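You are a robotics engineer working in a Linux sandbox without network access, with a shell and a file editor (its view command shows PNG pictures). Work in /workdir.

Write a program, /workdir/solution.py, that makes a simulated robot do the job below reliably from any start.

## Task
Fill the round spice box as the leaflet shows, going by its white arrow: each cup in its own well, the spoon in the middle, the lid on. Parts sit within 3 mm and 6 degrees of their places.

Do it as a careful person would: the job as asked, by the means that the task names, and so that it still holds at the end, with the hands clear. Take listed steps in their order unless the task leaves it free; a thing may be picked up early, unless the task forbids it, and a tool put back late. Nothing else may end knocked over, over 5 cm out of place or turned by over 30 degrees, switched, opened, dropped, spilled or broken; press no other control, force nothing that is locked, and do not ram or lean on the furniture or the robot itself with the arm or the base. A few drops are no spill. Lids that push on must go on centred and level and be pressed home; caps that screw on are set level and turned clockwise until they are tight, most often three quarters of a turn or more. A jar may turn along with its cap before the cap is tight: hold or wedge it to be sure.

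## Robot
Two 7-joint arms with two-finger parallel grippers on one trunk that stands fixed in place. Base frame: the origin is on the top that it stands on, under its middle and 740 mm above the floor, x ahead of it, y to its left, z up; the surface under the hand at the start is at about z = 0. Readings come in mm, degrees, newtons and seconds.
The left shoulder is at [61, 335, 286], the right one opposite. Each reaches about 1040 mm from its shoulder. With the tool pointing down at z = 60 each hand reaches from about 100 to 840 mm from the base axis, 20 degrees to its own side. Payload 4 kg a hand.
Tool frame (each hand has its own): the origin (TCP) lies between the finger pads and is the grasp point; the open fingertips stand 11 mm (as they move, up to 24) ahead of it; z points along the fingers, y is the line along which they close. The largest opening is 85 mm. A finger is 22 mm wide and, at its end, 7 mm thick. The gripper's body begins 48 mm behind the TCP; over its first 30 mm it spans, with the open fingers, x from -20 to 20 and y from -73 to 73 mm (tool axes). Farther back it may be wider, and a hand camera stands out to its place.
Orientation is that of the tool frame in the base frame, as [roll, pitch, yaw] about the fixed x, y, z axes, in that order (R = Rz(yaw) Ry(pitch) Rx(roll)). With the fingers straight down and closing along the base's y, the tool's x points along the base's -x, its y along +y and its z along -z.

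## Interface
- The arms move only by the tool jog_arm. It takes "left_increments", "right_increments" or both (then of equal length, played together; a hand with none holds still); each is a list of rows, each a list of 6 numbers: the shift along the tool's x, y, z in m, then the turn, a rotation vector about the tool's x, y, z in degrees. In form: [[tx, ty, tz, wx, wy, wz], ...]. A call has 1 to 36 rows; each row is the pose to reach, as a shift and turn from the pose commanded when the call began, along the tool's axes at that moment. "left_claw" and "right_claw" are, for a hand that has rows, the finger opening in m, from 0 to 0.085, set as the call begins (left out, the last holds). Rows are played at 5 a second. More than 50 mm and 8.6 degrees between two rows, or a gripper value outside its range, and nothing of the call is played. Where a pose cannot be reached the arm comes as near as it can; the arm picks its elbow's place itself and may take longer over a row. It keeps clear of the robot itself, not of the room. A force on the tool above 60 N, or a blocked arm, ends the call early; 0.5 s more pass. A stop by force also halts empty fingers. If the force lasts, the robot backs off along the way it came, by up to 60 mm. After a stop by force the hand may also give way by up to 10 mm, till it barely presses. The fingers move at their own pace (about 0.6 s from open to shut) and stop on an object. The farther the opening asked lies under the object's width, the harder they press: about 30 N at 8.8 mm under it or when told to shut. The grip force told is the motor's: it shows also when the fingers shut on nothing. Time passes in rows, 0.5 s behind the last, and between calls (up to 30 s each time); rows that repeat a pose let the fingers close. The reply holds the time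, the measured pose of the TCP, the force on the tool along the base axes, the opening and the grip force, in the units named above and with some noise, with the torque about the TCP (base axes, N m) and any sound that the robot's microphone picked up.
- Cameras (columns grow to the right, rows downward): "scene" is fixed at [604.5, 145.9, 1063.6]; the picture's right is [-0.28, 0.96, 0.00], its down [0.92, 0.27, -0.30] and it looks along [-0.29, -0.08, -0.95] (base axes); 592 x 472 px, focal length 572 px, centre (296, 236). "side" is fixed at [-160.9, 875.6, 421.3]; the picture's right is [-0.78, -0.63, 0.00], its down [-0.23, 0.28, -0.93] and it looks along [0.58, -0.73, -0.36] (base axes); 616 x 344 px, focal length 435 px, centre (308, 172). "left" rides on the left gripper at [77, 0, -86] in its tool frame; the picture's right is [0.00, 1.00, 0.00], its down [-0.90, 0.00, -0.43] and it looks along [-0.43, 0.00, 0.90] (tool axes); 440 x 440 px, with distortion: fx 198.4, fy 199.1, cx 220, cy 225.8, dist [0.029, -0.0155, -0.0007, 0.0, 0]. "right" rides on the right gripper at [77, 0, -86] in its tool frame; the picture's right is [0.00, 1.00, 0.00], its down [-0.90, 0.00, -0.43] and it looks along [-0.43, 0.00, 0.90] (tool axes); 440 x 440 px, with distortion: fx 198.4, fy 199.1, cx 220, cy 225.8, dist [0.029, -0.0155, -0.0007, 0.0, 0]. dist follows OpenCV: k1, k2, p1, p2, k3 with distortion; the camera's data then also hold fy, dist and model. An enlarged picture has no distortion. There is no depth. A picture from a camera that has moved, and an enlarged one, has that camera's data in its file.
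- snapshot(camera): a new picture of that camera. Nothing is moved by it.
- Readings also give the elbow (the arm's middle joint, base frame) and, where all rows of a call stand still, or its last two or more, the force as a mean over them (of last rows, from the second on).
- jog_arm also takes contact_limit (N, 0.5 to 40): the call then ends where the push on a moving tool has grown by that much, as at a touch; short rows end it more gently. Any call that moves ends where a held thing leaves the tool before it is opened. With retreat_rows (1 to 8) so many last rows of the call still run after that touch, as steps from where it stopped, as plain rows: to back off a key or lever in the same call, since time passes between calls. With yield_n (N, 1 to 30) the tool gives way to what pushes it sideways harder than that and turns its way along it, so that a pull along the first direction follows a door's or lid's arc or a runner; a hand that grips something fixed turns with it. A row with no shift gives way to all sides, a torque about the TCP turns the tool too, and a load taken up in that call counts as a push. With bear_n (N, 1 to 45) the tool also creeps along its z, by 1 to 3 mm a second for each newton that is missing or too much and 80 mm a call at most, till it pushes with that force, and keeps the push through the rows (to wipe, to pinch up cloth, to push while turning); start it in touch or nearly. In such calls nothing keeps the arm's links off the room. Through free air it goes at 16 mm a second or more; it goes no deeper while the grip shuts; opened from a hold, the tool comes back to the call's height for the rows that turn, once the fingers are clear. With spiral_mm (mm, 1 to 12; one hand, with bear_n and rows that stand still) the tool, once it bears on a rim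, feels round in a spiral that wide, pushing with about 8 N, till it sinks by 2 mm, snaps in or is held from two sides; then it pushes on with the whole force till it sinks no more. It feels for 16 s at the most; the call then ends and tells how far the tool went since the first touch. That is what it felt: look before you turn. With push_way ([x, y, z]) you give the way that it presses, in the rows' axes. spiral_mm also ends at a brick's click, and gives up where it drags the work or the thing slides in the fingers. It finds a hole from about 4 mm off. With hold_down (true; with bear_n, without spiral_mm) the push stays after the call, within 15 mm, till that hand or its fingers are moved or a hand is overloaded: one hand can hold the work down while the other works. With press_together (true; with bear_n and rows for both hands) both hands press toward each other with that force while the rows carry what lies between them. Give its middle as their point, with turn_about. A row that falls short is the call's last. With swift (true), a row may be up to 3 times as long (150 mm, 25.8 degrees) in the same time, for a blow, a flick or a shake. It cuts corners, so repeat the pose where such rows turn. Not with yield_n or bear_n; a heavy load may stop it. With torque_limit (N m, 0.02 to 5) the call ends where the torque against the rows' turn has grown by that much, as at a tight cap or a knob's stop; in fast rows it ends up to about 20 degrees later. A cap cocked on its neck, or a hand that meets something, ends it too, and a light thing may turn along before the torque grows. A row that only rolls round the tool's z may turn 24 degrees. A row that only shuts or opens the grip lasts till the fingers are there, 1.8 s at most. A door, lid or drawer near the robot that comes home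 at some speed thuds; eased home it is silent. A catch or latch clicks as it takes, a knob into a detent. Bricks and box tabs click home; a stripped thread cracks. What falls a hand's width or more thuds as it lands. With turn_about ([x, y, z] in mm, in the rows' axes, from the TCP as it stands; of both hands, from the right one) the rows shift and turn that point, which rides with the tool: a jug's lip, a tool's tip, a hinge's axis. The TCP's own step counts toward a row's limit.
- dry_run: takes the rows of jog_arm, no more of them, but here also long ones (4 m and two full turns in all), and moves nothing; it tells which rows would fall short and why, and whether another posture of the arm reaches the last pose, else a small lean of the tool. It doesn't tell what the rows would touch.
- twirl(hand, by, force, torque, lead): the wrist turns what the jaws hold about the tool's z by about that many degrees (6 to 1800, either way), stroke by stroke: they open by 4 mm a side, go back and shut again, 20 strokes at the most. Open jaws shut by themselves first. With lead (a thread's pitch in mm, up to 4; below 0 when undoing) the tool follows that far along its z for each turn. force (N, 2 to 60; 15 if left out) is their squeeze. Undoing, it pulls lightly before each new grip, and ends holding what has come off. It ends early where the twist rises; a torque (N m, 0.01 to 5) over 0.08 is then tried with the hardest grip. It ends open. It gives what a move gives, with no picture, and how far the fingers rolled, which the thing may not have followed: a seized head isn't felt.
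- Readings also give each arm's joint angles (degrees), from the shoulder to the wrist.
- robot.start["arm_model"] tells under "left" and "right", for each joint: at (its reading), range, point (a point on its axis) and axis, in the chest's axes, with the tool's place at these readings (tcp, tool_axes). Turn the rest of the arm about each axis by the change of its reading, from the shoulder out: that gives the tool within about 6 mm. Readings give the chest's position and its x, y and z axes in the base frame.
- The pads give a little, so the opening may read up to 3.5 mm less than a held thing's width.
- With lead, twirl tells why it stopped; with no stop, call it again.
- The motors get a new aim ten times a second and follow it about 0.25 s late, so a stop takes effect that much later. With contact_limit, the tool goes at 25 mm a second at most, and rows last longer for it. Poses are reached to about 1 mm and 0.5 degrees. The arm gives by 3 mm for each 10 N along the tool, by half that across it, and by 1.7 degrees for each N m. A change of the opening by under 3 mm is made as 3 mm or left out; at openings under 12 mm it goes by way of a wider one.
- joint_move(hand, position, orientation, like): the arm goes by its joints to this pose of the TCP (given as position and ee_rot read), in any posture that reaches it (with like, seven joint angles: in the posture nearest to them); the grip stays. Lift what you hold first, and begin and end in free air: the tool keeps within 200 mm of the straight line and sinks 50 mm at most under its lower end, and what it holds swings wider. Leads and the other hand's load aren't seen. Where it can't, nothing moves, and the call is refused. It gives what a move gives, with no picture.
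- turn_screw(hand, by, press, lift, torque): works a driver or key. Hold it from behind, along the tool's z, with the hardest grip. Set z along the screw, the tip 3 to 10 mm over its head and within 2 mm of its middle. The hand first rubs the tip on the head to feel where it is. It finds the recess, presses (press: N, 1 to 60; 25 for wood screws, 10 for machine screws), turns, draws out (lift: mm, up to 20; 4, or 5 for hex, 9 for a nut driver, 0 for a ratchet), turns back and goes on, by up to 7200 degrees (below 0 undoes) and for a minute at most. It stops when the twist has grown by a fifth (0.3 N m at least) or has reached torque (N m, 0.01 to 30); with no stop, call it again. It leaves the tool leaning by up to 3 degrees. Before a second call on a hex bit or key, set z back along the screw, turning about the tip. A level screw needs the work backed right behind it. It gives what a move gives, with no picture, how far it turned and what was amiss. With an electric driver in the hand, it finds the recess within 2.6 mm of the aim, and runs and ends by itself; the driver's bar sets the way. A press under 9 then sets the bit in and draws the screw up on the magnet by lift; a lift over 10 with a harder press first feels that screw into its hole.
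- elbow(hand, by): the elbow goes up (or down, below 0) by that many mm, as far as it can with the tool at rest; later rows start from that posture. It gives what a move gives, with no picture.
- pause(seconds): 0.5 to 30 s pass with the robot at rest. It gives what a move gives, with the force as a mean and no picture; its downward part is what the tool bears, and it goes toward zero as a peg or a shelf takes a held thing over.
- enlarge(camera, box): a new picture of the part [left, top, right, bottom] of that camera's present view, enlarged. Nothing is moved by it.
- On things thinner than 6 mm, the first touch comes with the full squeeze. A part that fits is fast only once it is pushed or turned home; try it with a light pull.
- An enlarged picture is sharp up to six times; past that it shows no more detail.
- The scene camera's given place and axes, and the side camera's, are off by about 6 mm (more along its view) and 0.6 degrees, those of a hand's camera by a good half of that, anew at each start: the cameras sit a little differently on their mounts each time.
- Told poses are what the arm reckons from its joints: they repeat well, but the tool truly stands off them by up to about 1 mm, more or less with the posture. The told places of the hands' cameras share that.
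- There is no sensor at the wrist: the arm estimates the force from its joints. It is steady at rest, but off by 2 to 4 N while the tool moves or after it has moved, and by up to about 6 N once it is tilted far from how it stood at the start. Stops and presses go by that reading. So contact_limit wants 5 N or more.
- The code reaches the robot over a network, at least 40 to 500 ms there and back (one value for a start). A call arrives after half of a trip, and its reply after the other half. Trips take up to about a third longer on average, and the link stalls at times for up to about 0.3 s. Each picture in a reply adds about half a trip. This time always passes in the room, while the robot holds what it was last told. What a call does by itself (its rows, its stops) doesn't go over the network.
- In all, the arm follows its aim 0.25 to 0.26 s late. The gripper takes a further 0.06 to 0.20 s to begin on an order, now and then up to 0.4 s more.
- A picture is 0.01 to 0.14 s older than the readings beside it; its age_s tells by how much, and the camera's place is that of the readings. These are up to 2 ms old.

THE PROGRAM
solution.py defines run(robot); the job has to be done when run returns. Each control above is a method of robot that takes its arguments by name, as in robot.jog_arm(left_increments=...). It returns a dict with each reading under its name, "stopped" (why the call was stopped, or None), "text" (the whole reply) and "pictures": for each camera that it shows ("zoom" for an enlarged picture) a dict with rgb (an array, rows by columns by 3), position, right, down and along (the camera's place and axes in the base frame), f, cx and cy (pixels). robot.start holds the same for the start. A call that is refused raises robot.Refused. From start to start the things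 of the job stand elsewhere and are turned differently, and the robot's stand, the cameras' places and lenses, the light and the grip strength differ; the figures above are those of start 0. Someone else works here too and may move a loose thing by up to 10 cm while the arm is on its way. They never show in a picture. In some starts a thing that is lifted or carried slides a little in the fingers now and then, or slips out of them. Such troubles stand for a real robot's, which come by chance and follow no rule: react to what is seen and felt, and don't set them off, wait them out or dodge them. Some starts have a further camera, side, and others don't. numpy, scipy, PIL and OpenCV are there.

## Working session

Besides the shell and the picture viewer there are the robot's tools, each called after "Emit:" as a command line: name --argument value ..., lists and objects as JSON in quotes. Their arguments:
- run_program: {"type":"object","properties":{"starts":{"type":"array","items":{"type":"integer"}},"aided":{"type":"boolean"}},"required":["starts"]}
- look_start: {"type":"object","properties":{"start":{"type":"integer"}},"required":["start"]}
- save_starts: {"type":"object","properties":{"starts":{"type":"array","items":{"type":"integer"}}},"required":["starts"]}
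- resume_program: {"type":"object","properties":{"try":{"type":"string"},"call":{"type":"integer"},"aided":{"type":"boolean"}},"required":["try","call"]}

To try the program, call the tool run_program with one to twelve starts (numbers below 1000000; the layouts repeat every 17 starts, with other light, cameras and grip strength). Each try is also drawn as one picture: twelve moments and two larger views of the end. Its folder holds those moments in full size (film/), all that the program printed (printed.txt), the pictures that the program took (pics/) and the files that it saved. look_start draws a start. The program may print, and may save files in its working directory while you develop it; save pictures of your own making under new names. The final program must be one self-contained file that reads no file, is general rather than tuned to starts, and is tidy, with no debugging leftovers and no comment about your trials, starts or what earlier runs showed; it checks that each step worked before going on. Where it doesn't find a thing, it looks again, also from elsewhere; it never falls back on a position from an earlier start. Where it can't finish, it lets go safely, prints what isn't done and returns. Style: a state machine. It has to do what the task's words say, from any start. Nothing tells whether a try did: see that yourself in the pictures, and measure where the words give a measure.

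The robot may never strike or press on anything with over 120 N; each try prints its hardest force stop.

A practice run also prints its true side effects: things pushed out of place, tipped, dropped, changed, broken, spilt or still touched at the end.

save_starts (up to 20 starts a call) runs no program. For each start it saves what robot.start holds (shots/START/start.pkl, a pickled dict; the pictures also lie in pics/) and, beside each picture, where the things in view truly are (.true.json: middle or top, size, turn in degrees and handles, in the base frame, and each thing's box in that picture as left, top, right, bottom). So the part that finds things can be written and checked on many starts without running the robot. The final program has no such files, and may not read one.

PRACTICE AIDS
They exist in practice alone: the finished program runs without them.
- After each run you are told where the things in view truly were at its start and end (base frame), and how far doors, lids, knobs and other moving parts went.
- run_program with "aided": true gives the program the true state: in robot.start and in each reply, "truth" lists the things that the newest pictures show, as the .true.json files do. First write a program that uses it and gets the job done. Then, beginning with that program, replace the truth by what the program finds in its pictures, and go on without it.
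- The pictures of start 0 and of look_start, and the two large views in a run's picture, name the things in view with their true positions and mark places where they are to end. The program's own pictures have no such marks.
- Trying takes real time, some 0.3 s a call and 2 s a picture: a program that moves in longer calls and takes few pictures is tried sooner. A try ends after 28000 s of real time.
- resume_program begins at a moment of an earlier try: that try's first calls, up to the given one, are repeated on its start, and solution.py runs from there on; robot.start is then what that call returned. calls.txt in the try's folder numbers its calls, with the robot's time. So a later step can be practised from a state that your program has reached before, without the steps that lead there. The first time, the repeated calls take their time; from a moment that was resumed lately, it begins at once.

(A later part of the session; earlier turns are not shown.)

```bash
cd /workdir; wc -l src/*.py; ls runs | tail -5; cat src/00_head.py src/05_const.py src/10_kin.py src/12_room.py src/13_parts.py
```

```text
    18 src/00_head.py
    25 src/05_const.py
   127 src/10_kin.py
   113 src/12_room.py
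   165 src/13_parts.py
   214 src/14_plan.py
    73 src/20_view.py
   141 src/22_fit.py
    76 src/23_shapes.py
   362 src/24_find.py
   176 src/40_hand.py
   223 src/50_bench.py
   405 src/60_job.py
  2118 total
024_start320
024_start321
024_start322
024_start323
024_start324
"""Fills the round spice box as its leaflet shows: eight cups, the spoon, then the lid.

Lengths are in mm and angles in degrees, in the robot's base frame.
"""
from collections import Counter
from contextlib import suppress
from copy import copy
from dataclasses import dataclass, replace
from enum import Enum

import cv2
import numpy as np
from scipy import ndimage
from scipy.optimize import linear_sum_assignment
from scipy.sparse.csgraph import dijkstra
from scipy.spatial import ConvexHull
from scipy.spatial.transform import Rotation

HANDS = ("left", "right")

# The parts, in mm. The box's own x axis is the way its arrow points.
BOX_RADIUS, BOX_TOP, LEDGE_TOP, PLATEAU_RADIUS = 114.0, 20.0, 12.2, 106.4
WELL_RING, WELL_RADIUS, WELL_LIP, WELL_FLOOR = 78.1, 24.7, 18.7, 8.0
WELL_ANGLES = -112.5 - 45.0 * np.arange(8)  # the leaflet's order: the four far wells, then the four near ones
SLOT = [(-13.9, -43.0), (13.9, -43.0), (13.9, 43.0), (-13.9, 43.0)]
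SLOT_FLOOR = 15.0
ARROW = [(21.6, -13.5), (46.5, 0.0), (21.6, 13.5)]
CUP_RADIUS, RIM_RADIUS, INNER_RADIUS, CUP_HEIGHT, SPICE_LEVEL, TRAY_FLOOR = 24.0, 23.5, 23.05, 32.0, 27.7, 4.0
SPOON_HEIGHT, SPOON_REST, BOWL, BOWL_RADIUS = 13.0, 11.0, np.array([28.0, 0.0, 8.3]), 12.0
LID_RADIUS, LID_SKIRT, LID_HEIGHT, KNOB_RADIUS = 112.5, 42.0, 61.0, 13.0

# The leaflet, in its own plane: x across from its middle, y up from its foot. Its last panel shows the box from above.
SHEET_WIDTH, SHEET_HEIGHT, SHEET_SLOPE = 420.0, 300.0, 62.0
PANEL, PANEL_RADIUS = np.array([125.5, 65.0, 0.0]), 52.5
DARK_DISCS = [(PANEL, 44), ((-26.5, 68, 0), 48), ((-151, 195, 0), 30)]

# Tones: log brightness, red over green, and yellow over blue, all against the table top.
SPICES = {"cardamom": (-0.29, -0.04, 0.50), "rose petal": (0.04, 0.68, 0.04), "clove": (-0.94, 0.21, 0.06),
          "turmeric": (-0.21, 0.38, 1.37), "dried peel": (-0.35, 0.75, 1.04), "cinnamon": (-0.50, 0.52, 0.49),
          "rock sugar": (0.40, 0.15, 0.02), "chilli": (-0.62, 1.14, 0.59)}
WHITE = "rock sugar"
WOOD, KNOB, HANDLE, GOLD = (-0.68, 0.44, 0.32), (-0.65, 0.45, 0.37), (0.05, 0.32, 0.42), (-0.25, 0.37, 1.0)
STEEL = (-0.1, 0.12, -0.03)
# ---------------------------------------------------------------- geometry

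UP = np.array([0.0, 0.0, 1.0])


def turn(axis, angle):
    """Rotation matrices about one axis, for an angle or an array of angles in degrees."""
    x, y, z = axis
    cross = np.array([[0, -z, y], [z, 0, -x], [-y, x, 0]], float)
    angle = np.radians(np.asarray(angle, float))[..., None, None]
    return np.eye(3) + np.sin(angle) * cross + (1 - np.cos(angle)) * (cross @ cross)


def turn_z(angle):
    return turn((0, 0, 1), angle)


def turn_y(angle):
    return turn((0, 1, 0), angle)


def apply(rotation, vector):
    return np.einsum("...ij,...j->...i", rotation, vector)


def transposed(rotation):
    return np.swapaxes(rotation, -1, -2)


def length(vector):
    return np.linalg.norm(vector, axis=-1)


def wrapped(angle, period=360.0):
    return (angle + period / 2) % period - period / 2


def heading(angle):
    """Level unit vectors at these angles from the base's x."""
    angle = np.radians(angle)
    return np.stack([np.cos(angle), np.sin(angle), np.zeros_like(angle)], -1)


def bearing(vector):
    return np.degrees(np.arctan2(vector[..., 1], vector[..., 0]))


def at_height(point, z):
    point = np.array(point, float)
    point[..., 2] = z
    return point


def tool_axes(yaw, lean=0.0):
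    """Tool pointing down with its camera on the side `yaw`; a lean swings the camera over the TCP."""
    return turn_z(yaw) @ turn_y(-np.asarray(lean, float)) @ np.diag([1.0, -1.0, -1.0])


class Arm:
    """Kinematics of one arm, for whole arrays of postures (degrees) at once."""

    def __init__(self, model, chest, chest_axes):
        frame = np.array(chest_axes, float).T
        self.limits = np.array(model["range"], float)
        self.zero = np.array(model["at"], float)
        self.points = np.array(model["point"]) @ frame.T + chest
        self.axes = np.array(model["axis"]) @ frame.T
        self.axes /= length(self.axes)[:, None]
        self.tcp = frame @ model["tcp"] + chest
        self.tool = Rotation.from_matrix(frame @ np.array(model["tool_axes"]).T).as_matrix()
        self.tcp, self.tool, self.points, self.axes = self.forward(np.zeros(7))
        self.zero = np.zeros(7)
        self.signs = np.sign(self.axes[np.arange(7), [2, 1, 2, 1, 2, 1, 2]])
        self.base = at_height(self.points[0], 0.0)

    def forward(self, joints):
        """TCP, tool axes, and each joint's point and axis."""
        rotation = np.broadcast_to(np.eye(3), joints.shape[:-1] + (3, 3))
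        shift = np.zeros(joints.shape[:-1] + (3,))
        points, axes = [], []
        for i in range(7):
            points.append(rotation @ self.points[i] + shift)
            axes.append(rotation @ self.axes[i])
            rotation = rotation @ turn(self.axes[i], joints[..., i] - self.zero[i])
            shift = points[-1] - rotation @ self.points[i]
        return rotation @ self.tcp + shift, rotation @ self.tool, np.stack(points, -2), np.stack(axes, -2)

    def follow(self, joints, tcp, tool, rounds=2):
        """The posture reached by the least joint motion toward a nearby pose, and how far it misses."""
        for done in range(rounds + 1):
            now, now_tool, points, axes = self.forward(joints)
            twist = np.cross(transposed(now_tool), transposed(tool)).sum(-2) / 2
            error = np.concatenate([(tcp - now) / 1000, twist], -1)
            if done == rounds:
                return joints, 1000 * length(error[..., :3]) + 200 * length(now_tool - tool).max(-1)
            moves = np.concatenate([np.cross(axes, now[..., None, :] - points) / 1000, axes], -1)
            weights = np.linalg.solve(transposed(moves) @ moves + 1e-4 * np.eye(6), error[..., None])
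            joints = joints + np.degrees(np.clip((moves @ weights)[..., 0], -0.5, 0.5))

    def posture(self, tcp, tool, swivel, flip):
        """Joint angles for a pose, with the elbow swung `swivel` from upright and the wrist bent to the side `flip`."""
        shoulder, elbow, wrist = self.points[[1, 3, 5], 2]
        upper, fore, hand = elbow - shoulder, wrist - elbow, self.tcp[2] - wrist
        span = tcp - hand * tool[..., 2] - at_height(self.base, shoulder)
        reach = length(span)[..., None]
        along = span / reach
        raised = UP - along[..., 2:] * along
        raised /= length(raised)[..., None] + 1e-9
        swivel = np.radians(swivel)[..., None]
        outward = np.cos(swivel) * raised + np.sin(swivel) * np.cross(along, raised)
        cosine = np.clip((upper ** 2 + reach ** 2 - fore ** 2) / (2 * upper * reach), -1, 1)
        first = cosine * along + np.sqrt(1 - cosine ** 2) * outward
        back = wrapped(bearing(first) - bearing(span))
        leans_back = np.abs(back) > 110
        q1 = wrapped(bearing(first) + 180 * leans_back)
        q2 = np.degrees(np.arccos(first[..., 2])) * np.where(leans_back, -1, 1)
        frame = turn_z(q1) @ turn_y(q2)
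        second = apply(transposed(frame), span - upper * first)
        q3, q4 = bearing(second), np.degrees(np.arccos(np.clip(second[..., 2] / length(second), -1, 1)))
        rest = transposed(frame @ turn_z(q3) @ turn_y(q4)) @ tool @ self.tool.T
        q5, q6 = bearing(rest[..., 2] * np.asarray(flip)[..., None]), flip * np.degrees(np.arccos(np.clip(rest[..., 2, 2], -1, 1)))
        q7 = bearing((transposed(turn_z(q5) @ turn_y(q6)) @ rest)[..., 0])
        return self.follow(np.stack([q1, q2, q3, q4, q5, q6, q7], -1) * self.signs, tcp, tool, rounds=3)

    def slack(self, joints):
        """Degrees left to the nearest joint limit."""
        return np.minimum(joints - self.limits[:, 0], self.limits[:, 1] - joints).min(-1)


# ---------------------------------------------------------------- bodies and obstacles

def finger_tip(width):
    """How far the fingertips stand ahead of the TCP at this opening."""
    return min(24.0, np.sqrt(57.0 ** 2 - (width / 2 - 5.0) ** 2) - 32.0)


def hand_parts(width):
    """The hand as convex parts, each an array of balls (x, y, z, radius) in the tool frame."""
    tip, half = finger_tip(width), width / 2
    parts = []
    for side in (-1, 1):
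        parts.append([(x, side * (half + y), tip - 2, 2) for x in (-9, 0, 9) for y in (2, 5)]
                     + [(x, side * (half + 7), tip - z, 6) for x in (-6, 6) for z in (12, 22, 32)])
        parts.append([(x, side * (half + y), tip - 47, 11) for x in (-8, 8) for y in (10, 22)]
                     + [(0, side * (half + 22 + k * (36 - half)), tip - 47 - k * (39 + tip), 16) for k in (0.3, 0.65, 1)])
    parts.append([(0, y, -68, 22) for y in (-22, 0, 22)])
    parts.append([(-44, y, z, 16) for y in (-8, 8) for z in (-90, -112)])
    parts.append([(80, 0, -100, 23), (55, 0, -113, 10)])
    parts.append([(57, y, -150, 26) for y in (-26, 0, 26)])
    parts.append([(0, 0, z, radius) for z, radius in ((-120, 42), (-150, 42), (-185, 44), (-220, 48), (-260, 52))])
    return [np.array(part, float) for part in parts]


def placed(balls, origin, axes):
    """Balls given in a frame, for an array of poses of that frame."""
    centres = balls[:, :3] @ transposed(axes) + origin[..., None, :]
    return np.concatenate([centres, np.broadcast_to(balls[:, 3:], centres.shape[:-1] + (1,))], -1)


def link_balls(points):
    """Balls along the upper arm (the first six) and the forearm."""
    shoulder, elbow, wrist = (points[..., i, None, :] for i in (1, 3, 5))
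    upper = shoulder + np.linspace(0, 1, 7)[:-1, None] * (elbow - shoulder)
    fore = elbow + np.linspace(0, 1, 6)[:, None] * (wrist - elbow)
    centres = np.concatenate([upper, fore], -2)
    radii = np.array([72, 68, 52, 50, 52, 66, 70, 62, 48, 46, 56, 60], float)
    return np.concatenate([centres, np.broadcast_to(radii[:, None], centres.shape[:-1] + (1,))], -1)


def drum(centre, axis, radius, height):
    return "drum", (centre, axis, radius, height)


def column(foot, radius, top):
    return drum(at_height(foot, 0.0), UP, radius, 2 * top)


def block(centre, axes, half_size):
    return "block", (np.array(centre, float), axes, np.array(half_size, float))


def rod(start, end, radius):
    return "rod", (np.array(start, float), np.array(end, float), radius)


def wall(normal, offset):
    return "wall", (np.array(normal, float), offset)


def gripper_blocks(tcp, axes, width):
    """The fingers and the palm, as they stand in the way of the hand's own camera."""
    pieces = ((12, 4, 20, 21), (14, 8, 32, 18), (20, 17, 62, 26))
    return [block(tcp - 70 * axes[:, 2], axes, (20, 75, 24))] + [
        block(tcp + axes @ (0, side * (width / 2 + y), finger_tip(width) - back), axes, (x, y + 0.7, z))
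        for side in (-1, 1) for x, y, back, z in pieces]


def distance_to(obstacle, points):
    kind, shape = obstacle
    if kind == "wall":
        return shape[1] - points @ shape[0]
    if kind == "rod":
        start, end, radius = shape
        share = np.clip((points - start) @ (end - start) / max(length(end - start) ** 2, 1e-9), 0, 1)
        return length(points - start - share[..., None] * (end - start)) - radius
    if kind == "drum":
        centre, axis, radius, height = shape
        along = (points - centre) @ axis
        beyond = np.stack([length(points - centre - along[..., None] * axis) - radius, np.abs(along) - height / 2], -1)
    else:
        beyond = np.abs((points - shape[0]) @ shape[1]) - shape[2]
    return length(np.maximum(beyond, 0)) + np.minimum(beyond.max(-1), 0)


def gaps(obstacles, balls, horizon=30.0):
    """For each set of balls, its gap to each obstacle, up to the horizon."""
    sets = balls.reshape(-1, *balls.shape[-2:])
    result = np.full((len(sets), len(obstacles) + 1), horizon)
    for first in range(0, sets.shape[1], 6):
        group = sets[:, first:first + 6]
        middle = group[..., :3].mean(1)
        size = (length(group[..., :3] - middle[:, None]) + group[..., 3]).max(1)
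        for i, obstacle in enumerate(obstacles):
            near = np.flatnonzero(distance_to(obstacle, middle) - size < horizon)
            if len(near):
                gap = (distance_to(obstacle, group[near, :, :3]) - group[near, :, 3]).min(1)
                result[near, i] = np.minimum(result[near, i], gap)
    return result.reshape(balls.shape[:-2] + (-1,))


def crowding(gap):
    """A cost that grows as the gaps along the last axis close, and soars once one is shut."""
    return (40 * np.exp(-np.maximum(gap, 0) / 5) + np.where(gap < 0, BLOCKED - 50 * gap, 0)).sum(-1)


BLOCKED = 1000.0
TABLE = wall(-UP, 0.0)
MAST_BALLS = [np.array(balls, float) for balls in ([(0, 0, 45, 50), (0, 0, 60, 50)], [(-95, 0, 104, 30), (45, 0, 104, 30)],
                                                   [(0, 0, 110, 26), (-245, 0, 1000, 26)])]
MAST = [column((0, 0, 0), 56, 75), block((-28, 0, 104), np.eye(3), (97, 36, 23)), rod((0, 0, 110), (-245, 0, 1000), 28)]


# ---------------------------------------------------------------- the parts as loads

def ring_of_balls(radius, z, count, size):
    return np.column_stack([(radius - size) * heading(np.arange(count) * 360.0 / count) + z * UP, np.full(count, size)])


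@dataclass(eq=False)
class Kind:
    """How a kind of part is held and carried."""
    height: float
    width: float         # between the pads
    opening: float       # of the fingers on the way down to it
    release: float       # of the fingers when letting go
    overlap: float       # how far the fingertips reach below its top
    hover: float         # distance from which the hand looks before it takes it
    carry_height: float  # of its underside
    entry: float         # height over its place from which it is lowered by feel
    press: float         # force that seats it
    slack: float         # how near to its place it has to seem, to be surely in it
    least_share: float   # of its outline that close views have to show
    sure_share: float    # of its outline that makes a second view needless
    leans: tuple         # of the tool, to be tried in turn
    tilts: tuple         # at which it is sought if it does not stand level
    balls: np.ndarray
    grip_x: float = 0.0
    round: bool = True

    def grip(self, lean):
        """The point between the pads, in the part's own frame, for a tool that leans this much from the part's axis."""
        lowest = 8 * np.cos(np.radians(lean)) + 11 * np.sin(np.radians(abs(lean)))
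        return np.array([self.grip_x, 0.0, self.height - self.overlap + lowest])

    def load(self, lean):
        """The part as balls in the tool frame."""
        axes = tool_axes(0.0, lean)
        return placed(self.balls, (finger_tip(self.width) - 8) * UP - self.grip(lean)[2] * UP @ axes, axes.T)


MOST_LEAN = 62  # of the tool, when it sets a part down
CUP = Kind(CUP_HEIGHT, 48, 66, 58, 18, 70, 54, 16, 8, 6.0, 0.5, 0.7, (0, 12, 22, 32, 42, 52, 62), (22, 45),
           np.concatenate([ring_of_balls(CUP_RADIUS, z, 6, 8) for z in (8, 24)]))
CUP_BY_ENDS = replace(CUP, height=2 * CUP_RADIUS, width=CUP_HEIGHT, opening=46, release=44, overlap=11, leans=(0, 12, 22), round=False,
                      balls=placed(CUP.balls, np.array([0, CUP_HEIGHT / 2, CUP_RADIUS]), turn((1, 0, 0), 90)))
CUP_BY_FOOT = replace(CUP)
SPOON = Kind(SPOON_HEIGHT, 12, 28, 22, 8, 70, 54, 12, 8, 3.0, 0.5, 0.75, (0, 12, 22), (15,),
             np.array([(x, 0, 8, 10) for x in np.linspace(-50, 50, 6)]), grip_x=-12.0, round=False)
LID = Kind(LID_HEIGHT, 26, 54, 48, 14, 80, 56, 34, 20, 3.0, 0.25, 0.5, (0, 12, 22), (6, 13),
           np.concatenate([ring_of_balls(LID_RADIUS, z, 24, 8) for z in (8, 34)] + [ring_of_balls(60, 8, 6, 8)]))


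@dataclass(eq=False)
class Part:
    """A part, or the place where it is to go. The foot is the middle of its underside."""
    name: str
    kind: Kind
    foot: np.ndarray
    yaw: float = 0.0
    pitch: float = 0.0  # by which it is tipped toward its yaw
    share: float = 0.0  # of its outline that close views have confirmed

    @property
    def axes(self):
        return turn_z(self.yaw) @ turn_y(self.pitch)

    @property
    def top(self):
        return self.foot + self.kind.height * self.axes[:, 2]

    @property
    def middle(self):
        return (self.foot + self.top) / 2

    @property
    def toppled(self):
        return self.pitch > 55 or self.kind in (CUP_BY_ENDS, CUP_BY_FOOT)

    @property
    def opening(self):
        """A cup that has fallen often lies close to other things, so the fingers go down to it less wide."""
        return self.kind.opening - 9 * (self.kind is CUP and self.pitch != 0)

    def posed(self, foot, axes):
        """This part at a measured pose. A slight tilt, and any roll of the spoon, is left out."""
        if self.kind.round:
            yaw, pitch = bearing(axes[:, 2]), np.degrees(np.arccos(np.clip(axes[2, 2], -1, 1)))
        else:
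            yaw, pitch = bearing(axes[:, 0]), -np.degrees(np.arcsin(axes[2, 0]))
        part = replace(self, yaw=yaw, pitch=pitch * (abs(pitch) > 5))
        return replace(part, foot=foot + self.kind.height * (axes - part.axes)[:, 2])

    def reversed(self):
        """This part, end for end."""
        return replace(self, foot=self.top, yaw=self.yaw + 180, pitch=180 - self.pitch)

    def recast(self, kind):
        """A toppled cup as a load that is simply lifted, by its ends or by its foot; or such a load as a cup again."""
        if kind is self.kind:
            return self
        if CUP_BY_FOOT in (kind, self.kind):
            return replace(self.reversed(), kind=kind)
        if kind is CUP_BY_ENDS:
            return Part(self.name, kind, self.middle - CUP_RADIUS * UP, self.yaw + 90)
        return Part(self.name, kind, self.middle - CUP_HEIGHT / 2 * heading(self.yaw - 90), self.yaw - 90, 90.0)

    def settled(self):
        """This part as it comes to rest once it is let go on the table."""
        part = self.recast(CUP) if self.toppled else self
        pitch = 90.0 * round(part.pitch / 90)
        return replace(part, foot=at_height(part.foot, {0: 0, 90: CUP_RADIUS, 180: CUP_HEIGHT}[pitch]), pitch=pitch) if part.pitch else part

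    def leans(self):
        """The tool's leans from the part's axis, in the order in which they are tried."""
        if self.toppled and self.kind is CUP:
            return [self.pitch + lean for lean in (-28, -14, 0, -38) if self.pitch + lean < 168]
        return self.kind.leans

    def skew(self, yaws):
        """The angle at which the pads meet the part's sides, at these yaws of the tool."""
        return np.degrees(np.arcsin(np.abs(np.sin(np.radians(self.pitch)) * np.sin(np.radians(yaws - self.yaw)))))

    def grasp_yaws(self):
        yaws = self.yaw + np.arange(0.0, 360.0, 10.0 if self.kind.round else 180.0)
        return yaws[self.skew(yaws) < 11.5]

    def grasps(self, yaws, lean):
        """The tool's poses for holding the part, at these yaws and at this lean from the part's axis."""
        leans = lean - np.degrees(np.arctan2(heading(yaws) @ self.axes[:, 2], self.axes[2, 2]))
        tcp = self.foot + self.axes @ self.kind.grip(lean) - (finger_tip(self.kind.width) - 8) * tool_axes(yaws, leans)[..., 2]
        return np.column_stack([tcp, yaws, leans])

    def lifts(self, yaws, lean, backward):
        """Corners of the ways up to carrying height, straight up or back along the tool.

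        There the part is turned upright, or so nearly that it will fall back on its foot; failing that, onto its side.
        """
        grasps, grip = self.grasps(yaws, lean), self.kind.grip(lean)
        foot = self.foot + (self.axes - turn_z(self.yaw)) @ grip
        rise = max(self.kind.carry_height - foot[2], 14.0) + 6 * (self.pitch != 0)
        along = pose_axes(grasps)[..., 2]
        way = 12 * UP + (rise - 12) * (along / along[..., 2:] if backward else UP + 0 * along)
        level = replace(self, foot=foot, pitch=0.0).grasps(yaws, min(lean - 90 * (lean > MOST_LEAN + 40), MOST_LEAN))
        return np.stack([grasps, shifted(grasps, 12 * UP + 0 * along), shifted(grasps, way), shifted(level, way)], -2)

    def obstacles(self):
        top = self.top[2]
        if self.kind is CUP:
            return [drum(self.middle, self.axes[:, 2], CUP_RADIUS + 1, CUP_HEIGHT)]
        if self.kind is LID:
            return [column(self.foot, LID_RADIUS + 2, self.foot[2] + LID_SKIRT), column(self.foot, KNOB_RADIUS + 2, top)]
        return [block(at_height(self.foot, 0), turn_z(self.yaw), (42, 8, top)), column(self.foot + self.axes @ BOWL, BOWL_RADIUS + 1, top)]


@dataclass(eq=False)
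class Pick:
    """A planned grasp."""
    part: Part
    lean: float
    joints: np.ndarray
    hover: np.ndarray
    grasp: np.ndarray
    backward: bool
    crowding: float  # of the hand on its way down
    cost: float
```

```bash
cd /workdir; cat src/14_plan.py src/20_view.py src/22_fit.py src/23_shapes.py
```

```text
# ---------------------------------------------------------------- motion planning

def spread(start, end, count):
    """Evenly spaced steps from start to end, along a new next-to-last axis."""
    return start[..., None, :] + np.linspace(0, 1, count)[:, None] * (end - start)[..., None, :]


def through(corners, count):
    """Steps along straight pieces through the corners (next-to-last axis), the first corner left out."""
    steps = spread(corners[..., :-1, :], corners[..., 1:, :], count + 1)[..., 1:, :]
    return steps.reshape(corners.shape[:-2] + (-1, corners.shape[-1]))


def pose_axes(pose):
    """A pose is (x, y, z, yaw, lean)."""
    return tool_axes(pose[..., 3], pose[..., 4])


def shifted(pose, shift):
    return pose + np.concatenate([shift, np.zeros(np.shape(shift)[:-1] + (2,))], -1)


class Planner:
    """Finds clear postures and paths for one arm among given obstacles."""

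    def __init__(self, arm, obstacles):
        self.arm, self.obstacles = arm, obstacles
        self.random = np.random.default_rng()

    def hand_cost(self, poses, width):
        """Crowding of the hand alone along paths of poses."""
        balls = placed(np.concatenate(hand_parts(width)), poses[..., :3], pose_axes(poses))
        return crowding(gaps(self.obstacles + [column(self.arm.base, 54, 230)], balls).min(-2))

    def arm_cost(self, joints, width, load=None):
        """Crowding of the arm, with the hand's load, along paths of postures, and nearness to the joint limits."""
        tcp, tool, points, _ = self.arm.forward(joints)
        hand, links = placed(np.concatenate(hand_parts(width)), tcp, tool), link_balls(points)
        if load is not None:
            hand = np.concatenate([hand, placed(load, tcp, tool)], -2)
        outer = np.concatenate([hand, links[..., 9:, :]], -2)
        upper = links[..., None, :4, :]
        own = (length(outer[..., -15:, None, :3] - upper[..., :3]) - outer[..., -15:, None, 3] - upper[..., 3]).min((-1, -2))
        gap = np.concatenate([gaps(self.obstacles, np.concatenate([links[..., 1:, :], hand], -2)),
                              gaps([column(self.arm.base, 54, 230), rod(*self.arm.points[[1, 1]], 70)], outer),
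                              own[..., None]], -1)
        slack = self.arm.slack(joints).min(-1)
        return crowding(gap.min(-2)) + crowding(slack[..., None] - 3)

    def postures(self, poses, width):
        """For each usable way to hold each pose: the pose's index, the joint angles and a cost."""
        index, swivel, flip = (a.ravel() for a in np.meshgrid(np.arange(len(poses)), (0, -20, 20, -45, 45), (1, -1)))
        joints, miss = self.arm.posture(poses[index, :3], pose_axes(poses[index]), swivel, flip)
        usable = (miss < 0.5) & (self.arm.slack(joints) > 4) & (np.abs(joints[:, 3]) > 22)
        index, swivel, joints = index[usable], swivel[usable], joints[usable]
        if not len(index):
            return index, joints, np.zeros(0)
        cost = self.arm_cost(joints[:, None], width) + 0.15 * np.abs(swivel) + 10 * np.exp(-np.abs(joints[:, 5]) / 12)
        order = np.argsort(cost)[:np.sum(cost < BLOCKED)]
        return index[order], joints[order], cost[order]

    def track(self, joints, poses):
        """The postures that the arm takes along paths of poses, and a cost for falling short or whipping round."""
        taken, worst, axes = [joints], 0, pose_axes(poses)
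        for k in range(poses.shape[-2]):
            joints, miss = self.arm.follow(joints, poses[..., k, :3], axes[..., k, :, :])
            worst = np.maximum(worst, miss)
            taken.append(joints)
        taken = np.stack(taken, -2)
        travel = np.abs(np.diff(taken, axis=-2))
        stretched = np.abs(taken[..., 3]).min(-1) < 18
        whipping = np.maximum(travel[..., :6].max((-1, -2)) - 12, 0)
        return taken, BLOCKED * ((worst > 2.0) | stretched) + 0.03 * travel.sum((-1, -2)) + 4 * whipping

    def search(self, start, end, scatter, cost_of, good=60.0):
        """Corners of the cheapest path found from start to end: straight if that is good, else by two detour points."""
        best = spread(start, end, 4)
        best_cost = cost_of(best[None])[0]
        if best_cost < good:
            return best[[0, 3]], best_cost
        for scale in (0.5, 1.0, 1.5, 1.0, 0.6, 1.5, 1.0, 0.5):
            tries = np.repeat(best[None], 90, 0)
            noise = self.random.normal(size=(90, 3, len(start))) * scatter * scale * self.random.random((90, 1, 1))
            tries[:, 1:3] += noise[:, :2] + noise[:, 2:]
            costs = cost_of(tries)
            if costs.min() < best_cost:
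                best, best_cost = tries[costs.argmin()], costs.min()
            if best_cost < 2 * good:
                break
        return best, best_cost

    def joint_path(self, start, end, width):
        """Postures to pass through with the empty hand, or None."""
        ends = self.arm_cost(np.array([start, end])[:, None], width)

        def cost_of(corners):
            steps = through(corners, 10)
            if ends[0] >= BLOCKED:
                steps = steps[:, 4:]
            return self.arm_cost(steps, width) - ends[ends < BLOCKED].sum() + 0.02 * np.abs(np.diff(corners, axis=1)).sum((1, 2))

        corners, cost = self.search(start, end, np.array([25, 20, 20, 20, 15, 20, 15.0]), cost_of, good=25.0)
        return corners[1:] if cost + ends[ends < BLOCKED].sum() < BLOCKED else None

    def carry_cost(self, joints, corners, part, drop, steps=24):
        """Cost of carrying a part through the corners and of lowering it by `drop` at the last one."""
        taken, cost = self.track(joints, through(corners, steps // (corners.shape[1] - 1)))
        cost = cost + self.arm_cost(taken[:, 1:], part.kind.width, part.kind.load(corners[0, 0, 4]))
        last = corners[:, -1]
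        taken, lowering = self.track(taken[:, -1], spread(last, shifted(last, -drop * UP), 4)[:, 1:])
        return cost + lowering + self.arm_cost(taken, part.kind.release)

    def carry(self, joints, starts, costs, part, goal):
        """The best way to bring a part over its goal from any of the lifted starts: index, corners and cost."""
        kind, lean = part.kind, starts[0, 4]
        drop = kind.carry_height - goal.foot[2]
        if kind.round:
            yaws = np.arange(0.0, 360.0, 12.0)
        else:
            yaws = np.unique(np.round(wrapped(starts[:, 3] + goal.yaw - part.yaw), 2))
        ends = goal.grasps(yaws, lean)
        end_costs = self.hand_cost(spread(ends, shifted(ends, drop * UP), 3), kind.release)
        reached = np.isin(np.arange(len(ends)), self.postures(ends, kind.release)[0])
        pairs = []
        for i, start in enumerate(starts):
            swing = wrapped(bearing(goal.foot - self.arm.base) - bearing(start[:3] - self.arm.base))
            for j in np.flatnonzero(reached & (end_costs < BLOCKED)):
                if kind.round or abs(wrapped(yaws[j] - start[3] - goal.yaw + part.yaw)) < 0.1:
                    for roll in wrapped(yaws[j] - start[3] - swing) + np.array([-360, 0, 360]):
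                        if abs(roll) < 300:
                            pairs.append((costs[i] + end_costs[j] + 0.06 * abs(roll), i, j, start[3] + swing + roll))
        if not pairs:
            return 0, None, np.inf
        pairs = np.array(sorted(pairs))
        pairs = pairs[np.unique(np.linspace(0, 1, 130) ** 2.5 * (len(pairs) - 1) // 1 + np.arange(130)).astype(int) % len(pairs)]
        index = pairs[:, 1].astype(int)
        ends = shifted(ends[pairs[:, 2].astype(int)], drop * UP)
        ends[:, 3] = pairs[:, 3]
        corners = np.stack([starts[index], ends], 1)
        totals = costs[index] + self.carry_cost(joints[index], corners, part, drop)
        order = np.argsort(totals)
        best = index[order[0]], corners[order[0]], totals[order[0]]
        for k in order[[0, len(order) // 8, len(order) // 3]] if best[2] >= BLOCKED else ():
            def cost_of(tries):
                tries[..., 2] = np.maximum(tries[..., 2], corners[k, :, 2].min())
                return self.carry_cost(np.repeat(joints[index[k]][None], len(tries), 0), tries, part, drop)

            found, cost = self.search(*corners[k], np.array([70, 70, 60, 30, 0.0]), cost_of, good=80.0)
            if cost + costs[index[k]] < best[2]:
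                best = index[k], found, cost + costs[index[k]]
            if best[2] < BLOCKED:
                break
        return best

    def skirt(self, joints, corners, cost, part, goal, hazard):
        """A way with the same ends that passes over less, if there is one. `hazard` rates the ground under given points."""
        middle, half = corners[[0, -1], :2].mean(0), 200 + length((corners[-1] - corners[0])[:2]) / 2
        ticks = np.arange(-half, half + 10, 5.0)
        ground = hazard(np.stack([*np.meshgrid(middle[0] + ticks, middle[1] + ticks, indexing="ij"), np.zeros((len(ticks),) * 2)], -1))

        def exposure(starts, ends):
            cells = np.clip((spread(starts, ends, 40) - middle + half) / 5 + 0.5, 0, len(ticks) - 1).astype(int)
            return length(ends - starts) * (0.08 + ground[cells[..., 0], cells[..., 1]].mean(-1)) + 4

        best = cost + exposure(corners[:-1, :2], corners[1:, :2]).sum(), corners
        for _ in range(6):
            nodes = np.concatenate([corners[[0, -1], :2], middle + self.random.uniform(-half, half, (160, 2))])
            totals, before = dijkstra(exposure(nodes[:, None], nodes[None]), indices=1, return_predecessors=True)
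            path = [0]
            while path[-1] != 1:
                path.append(before[path[-1]])
            gone = np.cumsum(np.append(0, length(np.diff(nodes[path], axis=0)) + 1e-6))
            way = np.column_stack([nodes[path], corners[0, 2:] + np.outer(gone / gone[-1], (corners[-1] - corners[0])[2:])])
            if totals[0] < best[0]:
                total = totals[0] + self.carry_cost(joints[None], way[None], part, part.kind.carry_height - goal.foot[2], 48)[0]
                best = min(best, (total, way), key=lambda option: option[0])
        return best[1]

    def pick(self, part, goal, lean, posture, shunned):
        """The best grasp at this lean, for an arm now in this posture, from which the part can be brought to its goal, or None."""
        kind = part.kind
        grasps = part.grasps(part.grasp_yaws(), lean)
        grasps = grasps[(np.abs(grasps[:, 4]) < 70) & (np.abs(wrapped(grasps[:, 3:4] - np.array(shunned))) > 15).all(1)]
        hovers = shifted(grasps, -kind.hover * pose_axes(grasps)[..., 2])
        crowded = self.hand_cost(spread(hovers, grasps, 4), part.opening) if len(grasps) else np.zeros(0)
        clear = crowded < BLOCKED
        grasps, hovers, crowded = grasps[clear], hovers[clear], crowded[clear]
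        index, joints, _ = self.postures(hovers, part.opening) if clear.any() else ((), None, None)
        if not len(index):
            return None
        grasps, hovers, crowded = grasps[index], hovers[index], crowded[index]
        taken, costs = self.track(joints, spread(hovers, grasps, 5)[:, 1:])
        costs = costs + self.arm_cost(taken, part.opening) + 0.7 * part.skew(grasps[:, 3]) ** 2
        costs = costs + 0.1 * np.abs(joints[:, 2]) + 0.03 * np.abs(joints - posture).sum(-1)
        lifts = np.stack([part.lifts(grasps[:, 3], lean, backward) for backward in (False, True)])
        count = 2 + int(abs(part.pitch) / 10)
        tracks = [self.track(taken[:, -1], through(lift, count)) for lift in lifts]
        resting = gaps(self.obstacles, placed(kind.balls, part.foot, part.axes))
        rising = Planner(self.arm, [obstacle for obstacle, gap in zip(self.obstacles, resting) if gap > 2])
        lifting = np.array([cost + rising.arm_cost(path[:, count:], kind.width, kind.load(lean)) + 10 * backward
                            for backward, (path, cost) in enumerate(tracks)])
        way, rows = lifting.argmin(0), np.arange(len(costs))
        lifts, costs = lifts[way, rows], costs + lifting[way, rows]
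        lifted = np.array([path[:, -1] for path, _ in tracks])[way, rows]
        order = np.argsort(costs)
        order = order[costs[order] < BLOCKED]
        order = order[np.sort(np.unique(index[order] * 2 + (joints[order, 5] > 0), return_index=True)[1])][:16]
        if not len(order):
            return None
        best, _, cost = self.carry(lifted[order], lifts[order, -1], costs[order], part, goal)
        k = order[best]
        return Pick(part, lean, joints[k], hovers[k], grasps[k], bool(way[k]), crowded[k], cost) if cost < BLOCKED else None


# ---------------------------------------------------------------- pictures

class View:
    """One picture with its camera.

    `mount` corrects the told camera by a shift and a turn in its own axes; `blocking` are obstacles in its way.
    """

    def __init__(self, picture, mount=(0,) * 6, blocking=()):
        self.image = np.asarray(picture["rgb"], np.float32)
        self.told_position = np.array(picture["position"], float)
        self.told_axes = Rotation.from_matrix(np.array([picture[k] for k in ("right", "down", "along")]).T).as_matrix()
        self.focal = np.array([picture["f"], picture.get("fy", picture["f"])], float)
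        self.centre = np.array([picture["cx"], picture["cy"]], float)
        self.distortion = np.array(picture.get("dist", np.zeros(5)), float)
        self.size = np.array(self.image.shape[1::-1])
        self.blocking = list(blocking)
        self.remount(mount)

    def remount(self, mount):
        self.mount = mount
        self.position = self.told_position + self.told_axes @ np.asarray(mount[:3], float)
        self.axes = self.told_axes @ Rotation.from_rotvec(mount[3:], degrees=True).as_matrix()

    def carried(self, origin, axes):
        """This camera, once the frame that it is given in has moved to this pose."""
        view = copy(self)
        view.told_position, view.told_axes = origin + axes @ self.told_position, axes @ self.told_axes
        view.remount(self.mount)
        return view

    def window(self, point, radius):
        """The square of the picture that shows this far round a point."""
        half = np.clip(radius / self.grain(point), 20, self.size.min() / 2 - 1)
        middle = np.clip(self.project(point), half, self.size - half)
        return [int(pixel) for pixel in (*(middle - half), *(middle + half))]

    def project(self, points):
        local = (np.asarray(points, float) - self.position) @ self.axes
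        x, y = np.moveaxis(local[..., :2] / np.maximum(local[..., 2:], 1e-3), -1, 0)
        k1, k2, p1, p2, k3 = self.distortion
        r = np.minimum(x * x + y * y, 3.0)
        gain = 1 + r * (k1 + r * (k2 + r * k3))
        bent = [x * gain + 2 * p1 * x * y + p2 * (r + 2 * x * x), y * gain + p1 * (r + 2 * y * y) + 2 * p2 * x * y]
        return np.stack(bent, -1) * self.focal + self.centre

    def rays(self, pixels):
        pixels = np.asarray(pixels, float)
        flat = cv2.undistortPoints(((pixels - self.centre) / self.focal).reshape(-1, 1, 2), np.eye(3), self.distortion)
        return np.concatenate([flat.reshape(pixels.shape), np.ones(pixels.shape[:-1] + (1,))], -1) @ self.axes.T

    def on_level(self, pixels, z):
        rays = self.rays(pixels)
        return self.position + rays * (z - self.position[2]) / np.minimum(rays[..., 2:], -1e-3)

    def shows(self, points, border=2):
        pixels = self.project(points)
        return ((pixels > border) & (pixels < self.size - border)).all(-1)

    def colours(self, points, image=None):
        """The picture's colours where these points appear."""
        image = self.image if image is None else image
        pixels = np.clip(self.project(points) - 0.5, -5, self.size + 5).astype(np.float32)
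        count = pixels.size // 2
        table = np.resize(pixels, (-(-count // 1024), 1024, 2))
        found = cv2.remap(image, table, None, cv2.INTER_LINEAR, borderMode=cv2.BORDER_REPLICATE)
        return found.reshape((-1,) + image.shape[2:])[:count].reshape(pixels.shape[:-1] + image.shape[2:])

    def grain(self, points):
        """Millimetres per pixel at these points."""
        return (np.asarray(points) - self.position) @ self.axes[:, 2] / self.focal[0]


# ---------------------------------------------------------------- fitting outlines to edges

BRIGHTER, DARKER = (1 / 3, 1 / 3, 1 / 3), (-1 / 3, -1 / 3, -1 / 3)
OFF_WOOD, OFF_YELLOW = (-0.3, 0.8, 0.3), (-0.4, -0.6, 0.7)
STEP, LINE, EITHER_STEP = range(3)


def outline(points, normals, change, sort=STEP, tangents=None):
    """Rows of point, outward normal, the change in log colour sought along it, the sort of edge, and its tangent."""
    tangents = np.cross(normals, UP) if tangents is None else tangents
    return np.column_stack([points, normals, np.broadcast_to(change, points.shape), np.full(len(points), sort), tangents])


def circle(radius, count, z=0.0, centre=0.0):
    """Points on a level circle, and their outward normals."""
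    normals = heading(np.arange(count) * 360.0 / count)
    return centre + radius * normals + z * UP, normals


def polygon(corners, spacing, z, inset=2.5):
    """Points along a level, counter-clockwise polygon, short of its corners, and their outward normals."""
    corners = np.column_stack([corners, np.full(len(corners), z)])
    points, normals = [], []
    for start, end in zip(corners, np.roll(corners, -1, 0)):
        side = length(end - start)
        steps = np.linspace(inset, side - inset, int(side / spacing) + 1)[:, None]
        points.append(start + steps * (end - start) / side)
        normals.append(np.cross(end - start, UP) / side + 0 * steps)
    return np.concatenate(points), np.concatenate(normals)


def silhouette(rings, count, eye):
    """The outermost points, as the eye sees them, of a turned body given by rings (radius, z)."""
    normals = circle(1, count)[1]
    points = np.array([radius * normals + z * UP for radius, z in rings])
    ground = eye + (points - eye) * eye[2] / (eye[2] - points[..., 2:])
    return points[(ground * normals).sum(-1).argmax(0), np.arange(count)], normals


def find_edges(view, points, normals, tangents, rows, reach):
    """How far along its normal the edge of each outline point lies, preferring near ones, and its strength."""
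    step = max(0.4 * float(np.median(view.grain(points))), reach / 24)
    offsets = np.arange(-int(reach / step) - 5, int(reach / step) + 6) * step
    spots = (points[:, None, None] + offsets[:, None, None] * normals[:, None, None]
             + np.linspace(-2.5, 2.5, 3)[:, None] * step * tangents[:, None, None])
    colours = view.colours(spots).mean(2) + 12
    signal = (colours / colours.mean(1, keepdims=True) * rows[:, None, 6:9]).sum(-1)
    slope = 7 * ndimage.gaussian_filter1d(signal, 2.0, axis=1, order=1, mode="nearest")
    ridge = 3 * (ndimage.gaussian_filter1d(signal, 1.5, mode="nearest") - ndimage.gaussian_filter1d(signal, 4.0, mode="nearest"))
    response = np.choose(rows[:, 9:10].astype(int), [slope, ridge, np.abs(slope)])
    peaks = (response[:, 1:-1] >= response[:, :-2]) & (response[:, 1:-1] > response[:, 2:])
    score = response[:, 1:-1] * peaks * np.exp(-0.5 * (offsets[1:-1] / reach) ** 2) * (np.abs(offsets[1:-1]) <= reach)
    index, best = np.arange(len(points)), score.argmax(1) + 1
    before, top, after = (response[index, best + k] for k in (-1, 0, 1))
    fraction = np.clip(0.5 * (before - after) / np.minimum(before - 2 * top + after, -1e-9), -1, 1)
    return offsets[best] + fraction * step, np.where(score.max(1) > 0, top, 0.0)


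def hidden(view, points, obstacles):
    """Which points lie outside the picture or behind an obstacle."""
    samples = points[:, None] + np.linspace(0.025, 0.85, 26)[:, None] * (view.position - points)[:, None]
    return np.any([(distance_to(obstacle, samples) < 0).any(1) for obstacle in (*view.blocking, *obstacles)] + [~view.shows(points)], axis=0)


class Sighting:
    """The edges of a body that one view shows near where the body is thought to be."""

    def __init__(self, view, shape, origin, axes, reach, obstacles):
        rows = shape((view.position - origin) @ axes)
        rows = rows[~hidden(view, origin + rows[:, :3] @ axes.T, obstacles)]
        self.view, self.points, self.tangents, self.weights = view, rows[:, :3], rows[:, 10:], np.zeros(len(rows))
        self.pixels = np.zeros((0, 2))
        if len(rows):
            points, normals = origin + self.points @ axes.T, rows[:, 3:6] @ axes.T
            offsets, strength = find_edges(view, points, normals, self.tangents @ axes.T, rows, reach)
            self.pixels = view.project(points + offsets[:, None] * normals)
            self.weights = np.clip(strength / 0.2, 0, 1)
        self.rays = view.rays(self.pixels) @ view.axes if len(rows) else np.zeros((0, 3))

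    def errors(self, origin, axes):
        """Millimetres by which the edges miss the outline of a body at this pose."""
        eye, rays = (self.view.position - origin) @ axes, self.rays @ self.view.axes.T @ axes
        planes = np.cross(self.tangents, rays)
        return ((self.points - eye) * planes).sum(-1) / length(planes)


def robust_fit(errors_of, weights, start, prior, sigmas, scale):
    """Reweighted least squares that ignores errors far beyond `scale` and keeps near the prior."""
    values = np.array(start, float)
    for _ in range(4):
        errors = errors_of(values)
        slopes = np.array([errors_of(values + 0.01 * unit) - errors for unit in np.eye(len(values))]) * 100
        trust = weights / (1 + (errors / scale) ** 2) ** 2 / (3 * scale) ** 2
        values -= np.linalg.solve((slopes * trust) @ slopes.T + np.diag(sigmas ** -2.0),
                                  (slopes * trust) @ errors + (values - prior) / sigmas ** 2)
    return values


def moved(origin, axes, frame, change):
    """A pose after a shift along, and a turn about, the axes of a frame."""
    return origin + frame @ change[:3], Rotation.from_rotvec(frame @ change[3:], degrees=True).as_matrix() @ axes


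def fit_body(views, shape, origin, axes, sigmas, reaches, obstacles=(), frame=np.eye(3), least=12):
    """Refines a body's pose by its edges; also gives the share found of its visible outline, which needs `least` points."""
    change, sigmas = np.zeros(6), np.maximum(sigmas, 1e-3)

    def errors_of(values):
        pose = moved(origin, axes, frame, values)
        return np.concatenate([seen.errors(*pose) for seen in sightings])

    for reach in reaches:
        sightings = [Sighting(view, shape, *moved(origin, axes, frame, change), reach, obstacles) for view in views]
        weights = np.concatenate([seen.weights for seen in sightings])
        if len(weights) < least * len(views):
            return origin, axes, 0.0
        change = robust_fit(errors_of, weights, change, 0.0, sigmas, reach / 2.5)
    close = np.abs(errors_of(change)) < 0.3 + 0.4 * views[0].grain(origin)
    return *moved(origin, axes, frame, change), float(np.mean(close & (weights > 0.25)))


def calibrate(views, shape, origin, axes, obstacles):
    """From several views of the box: the hand camera's mount, the box's pose, and the least share of it that a view confirms."""
    values = np.zeros(9)
    sigmas = np.array([4, 4, 8, 0.4, 0.4, 0.4, 30, 30, 10.0])

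    def pose(values):
        for view in views:
            view.remount(values[:6])
        return origin + [values[6], values[7], 0], turn_z(values[8]) @ axes

    fits = [fit_body([view], shape, origin, axes, np.array([20, 20, 10, 1, 1, 6]), (14, 10, 7, 5, 3, 2), obstacles) for view in views]
    sightings = [Sighting(view, shape, *fit[:2], 1.5, obstacles) for view, fit in zip(views, fits)]
    weights = np.concatenate([seen.weights for seen in sightings])
    for scale in (20, 5, 1.5, 0.6):
        values = robust_fit(lambda values: np.concatenate([seen.errors(*pose(values)) for seen in sightings]),
                            weights, values, 0.0, sigmas, scale)
    shares = [fit_body([view], shape, *pose(values), np.array([1, 1, 1, 0, 0, 1]), (1.5,), obstacles)[2] for view in views]
    return values[:6], *pose(values), min(shares)


# ---------------------------------------------------------------- the things' outlines, as functions of the eye's place

def box_shape(filled=()):
    """The outline of the box, with the rims of the cups in the wells that are filled."""
    fixed = [outline(*polygon(SLOT, 4, BOX_TOP), BRIGHTER), outline(*polygon(ARROW, 2, BOX_TOP), DARKER)]
    for well, angle in enumerate(WELL_ANGLES):
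        if well in filled:
            fixed.append(outline(*circle(RIM_RADIUS, 16, WELL_FLOOR + CUP_HEIGHT, WELL_RING * heading(angle)), BRIGHTER, LINE))
        else:
            fixed.append(outline(*circle(WELL_RADIUS, 30, WELL_LIP, WELL_RING * heading(angle)), BRIGHTER))
    rings = [(BOX_RADIUS, 0.0), (BOX_RADIUS, LEDGE_TOP), (PLATEAU_RADIUS, BOX_TOP)]
    return lambda eye: np.concatenate(fixed + [outline(*silhouette(rings, 100, eye), OFF_WOOD)])


def cup_shape(eye):
    """Where the spice's colour, which the inner wall mirrors, ends at the rim."""
    return outline(*circle(INNER_RADIUS, 48, CUP_HEIGHT), (0, 0.4, 0.6))


def white_cup_shape(eye):
    """The shaded border of the white spice, and the outer edge of the rim."""
    points, normals = circle(INNER_RADIUS, 48, SPICE_LEVEL)
    points[normals @ eye > INNER_RADIUS, 2] = CUP_HEIGHT
    return np.concatenate([outline(points, normals, BRIGHTER), outline(*circle(CUP_RADIUS, 48, CUP_HEIGHT), (0.5, 0.5, 0.5), EITHER_STEP)])


def cup_edges(eye, count):
    """Points and tangents of a cup's two ends and two flanks, and which of them an eye, or each of many, sees."""
    eye, normals = eye[..., None, :], circle(1, count)[1]
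    middle = bearing(eye)
    half = np.degrees(np.arccos(np.minimum(CUP_RADIUS / length(eye[..., :2]), 1)))
    heights = np.linspace(3, CUP_HEIGHT - 3, count // 3)[:, None] * UP
    pieces = [(CUP_RADIUS * normals + z * UP, np.cross(normals, UP), facing | ((eye * normals).sum(-1) > CUP_RADIUS))
              for z, facing in ((0.0, eye[..., 2] < 0), (CUP_HEIGHT, eye[..., 2] > CUP_HEIGHT))]
    pieces += [(CUP_RADIUS * heading(middle + side * half) + heights, UP + 0 * heights, (half > 0) + 0 * heights[:, 0] > 0) for side in (-1, 1)]
    points, tangents, seen = zip(*pieces)
    points = [np.broadcast_to(piece, each.shape + (3,)) for piece, each in zip(points, seen)]
    return np.concatenate(points, -2), np.concatenate(tangents), np.concatenate(seen, -1)


def bare_cup_shape(eye):
    """A cup from any side. Its steel may be lighter or darker than what lies behind it."""
    points, tangents, seen = cup_edges(eye, 36)
    normals = np.cross(tangents, points - eye)
    return outline(points, normals / length(normals)[:, None], (0.5, 0.5, 0.5), EITHER_STEP, tangents)[seen]


def spoon_shape(eye):
    points, normals = polygon([(-39.5, -6), (7.5, -6), (7.5, 6), (-39.5, 6)], 2, 11.0, inset=2)
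    hidden_end = np.where(normals[:, 0] * eye[0] > 0, 9.0, -1.0) * np.abs(normals[:, 0])
    handle = outline(points - hidden_end[:, None] * UP, normals, OFF_YELLOW)
    bowl = outline(*circle(BOWL_RADIUS, 36, centre=BOWL), OFF_YELLOW)
    return np.concatenate([handle[(normals[:, 0] < 0.5) | (np.abs(points[:, 1]) > 3)], bowl[bowl[:, 3] > -0.5]])


def lid_shape(eye):
    """The bright band above the lid's lower edge, its shoulder, and the far side of its knob."""
    knob = outline(*circle(KNOB_RADIUS - 0.5, 40, LID_HEIGHT - 1.1), OFF_WOOD)
    return np.concatenate([outline(*circle(108.5, 60, 10.6), BRIGHTER), outline(*circle(111.9, 60, 10.7), DARKER),
                           outline(*circle(109.6, 60, 36.3), (-1.2, 2.4, -0.9)), knob[knob[:, 3:6] @ heading(bearing(eye)) < 0.1]])


def shape_of(part):
    return bare_cup_shape if part.toppled else {WHITE: white_cup_shape, "spoon": spoon_shape, "lid": lid_shape}.get(part.name, cup_shape)


def panel_shape(eye):
    return outline(*circle(PANEL_RADIUS, 60, centre=PANEL), BRIGHTER)


def sheet_shape(eye):
    half = SHEET_WIDTH / 2
    rows = outline(*polygon([(-half, 0), (half, 0), (half, SHEET_HEIGHT), (-half, SHEET_HEIGHT)], 8, 0.0, inset=6), (-1, 0, 0))
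    return np.concatenate([rows[rows[:, 1] < 0.6 * SHEET_HEIGHT], panel_shape(eye)])
```

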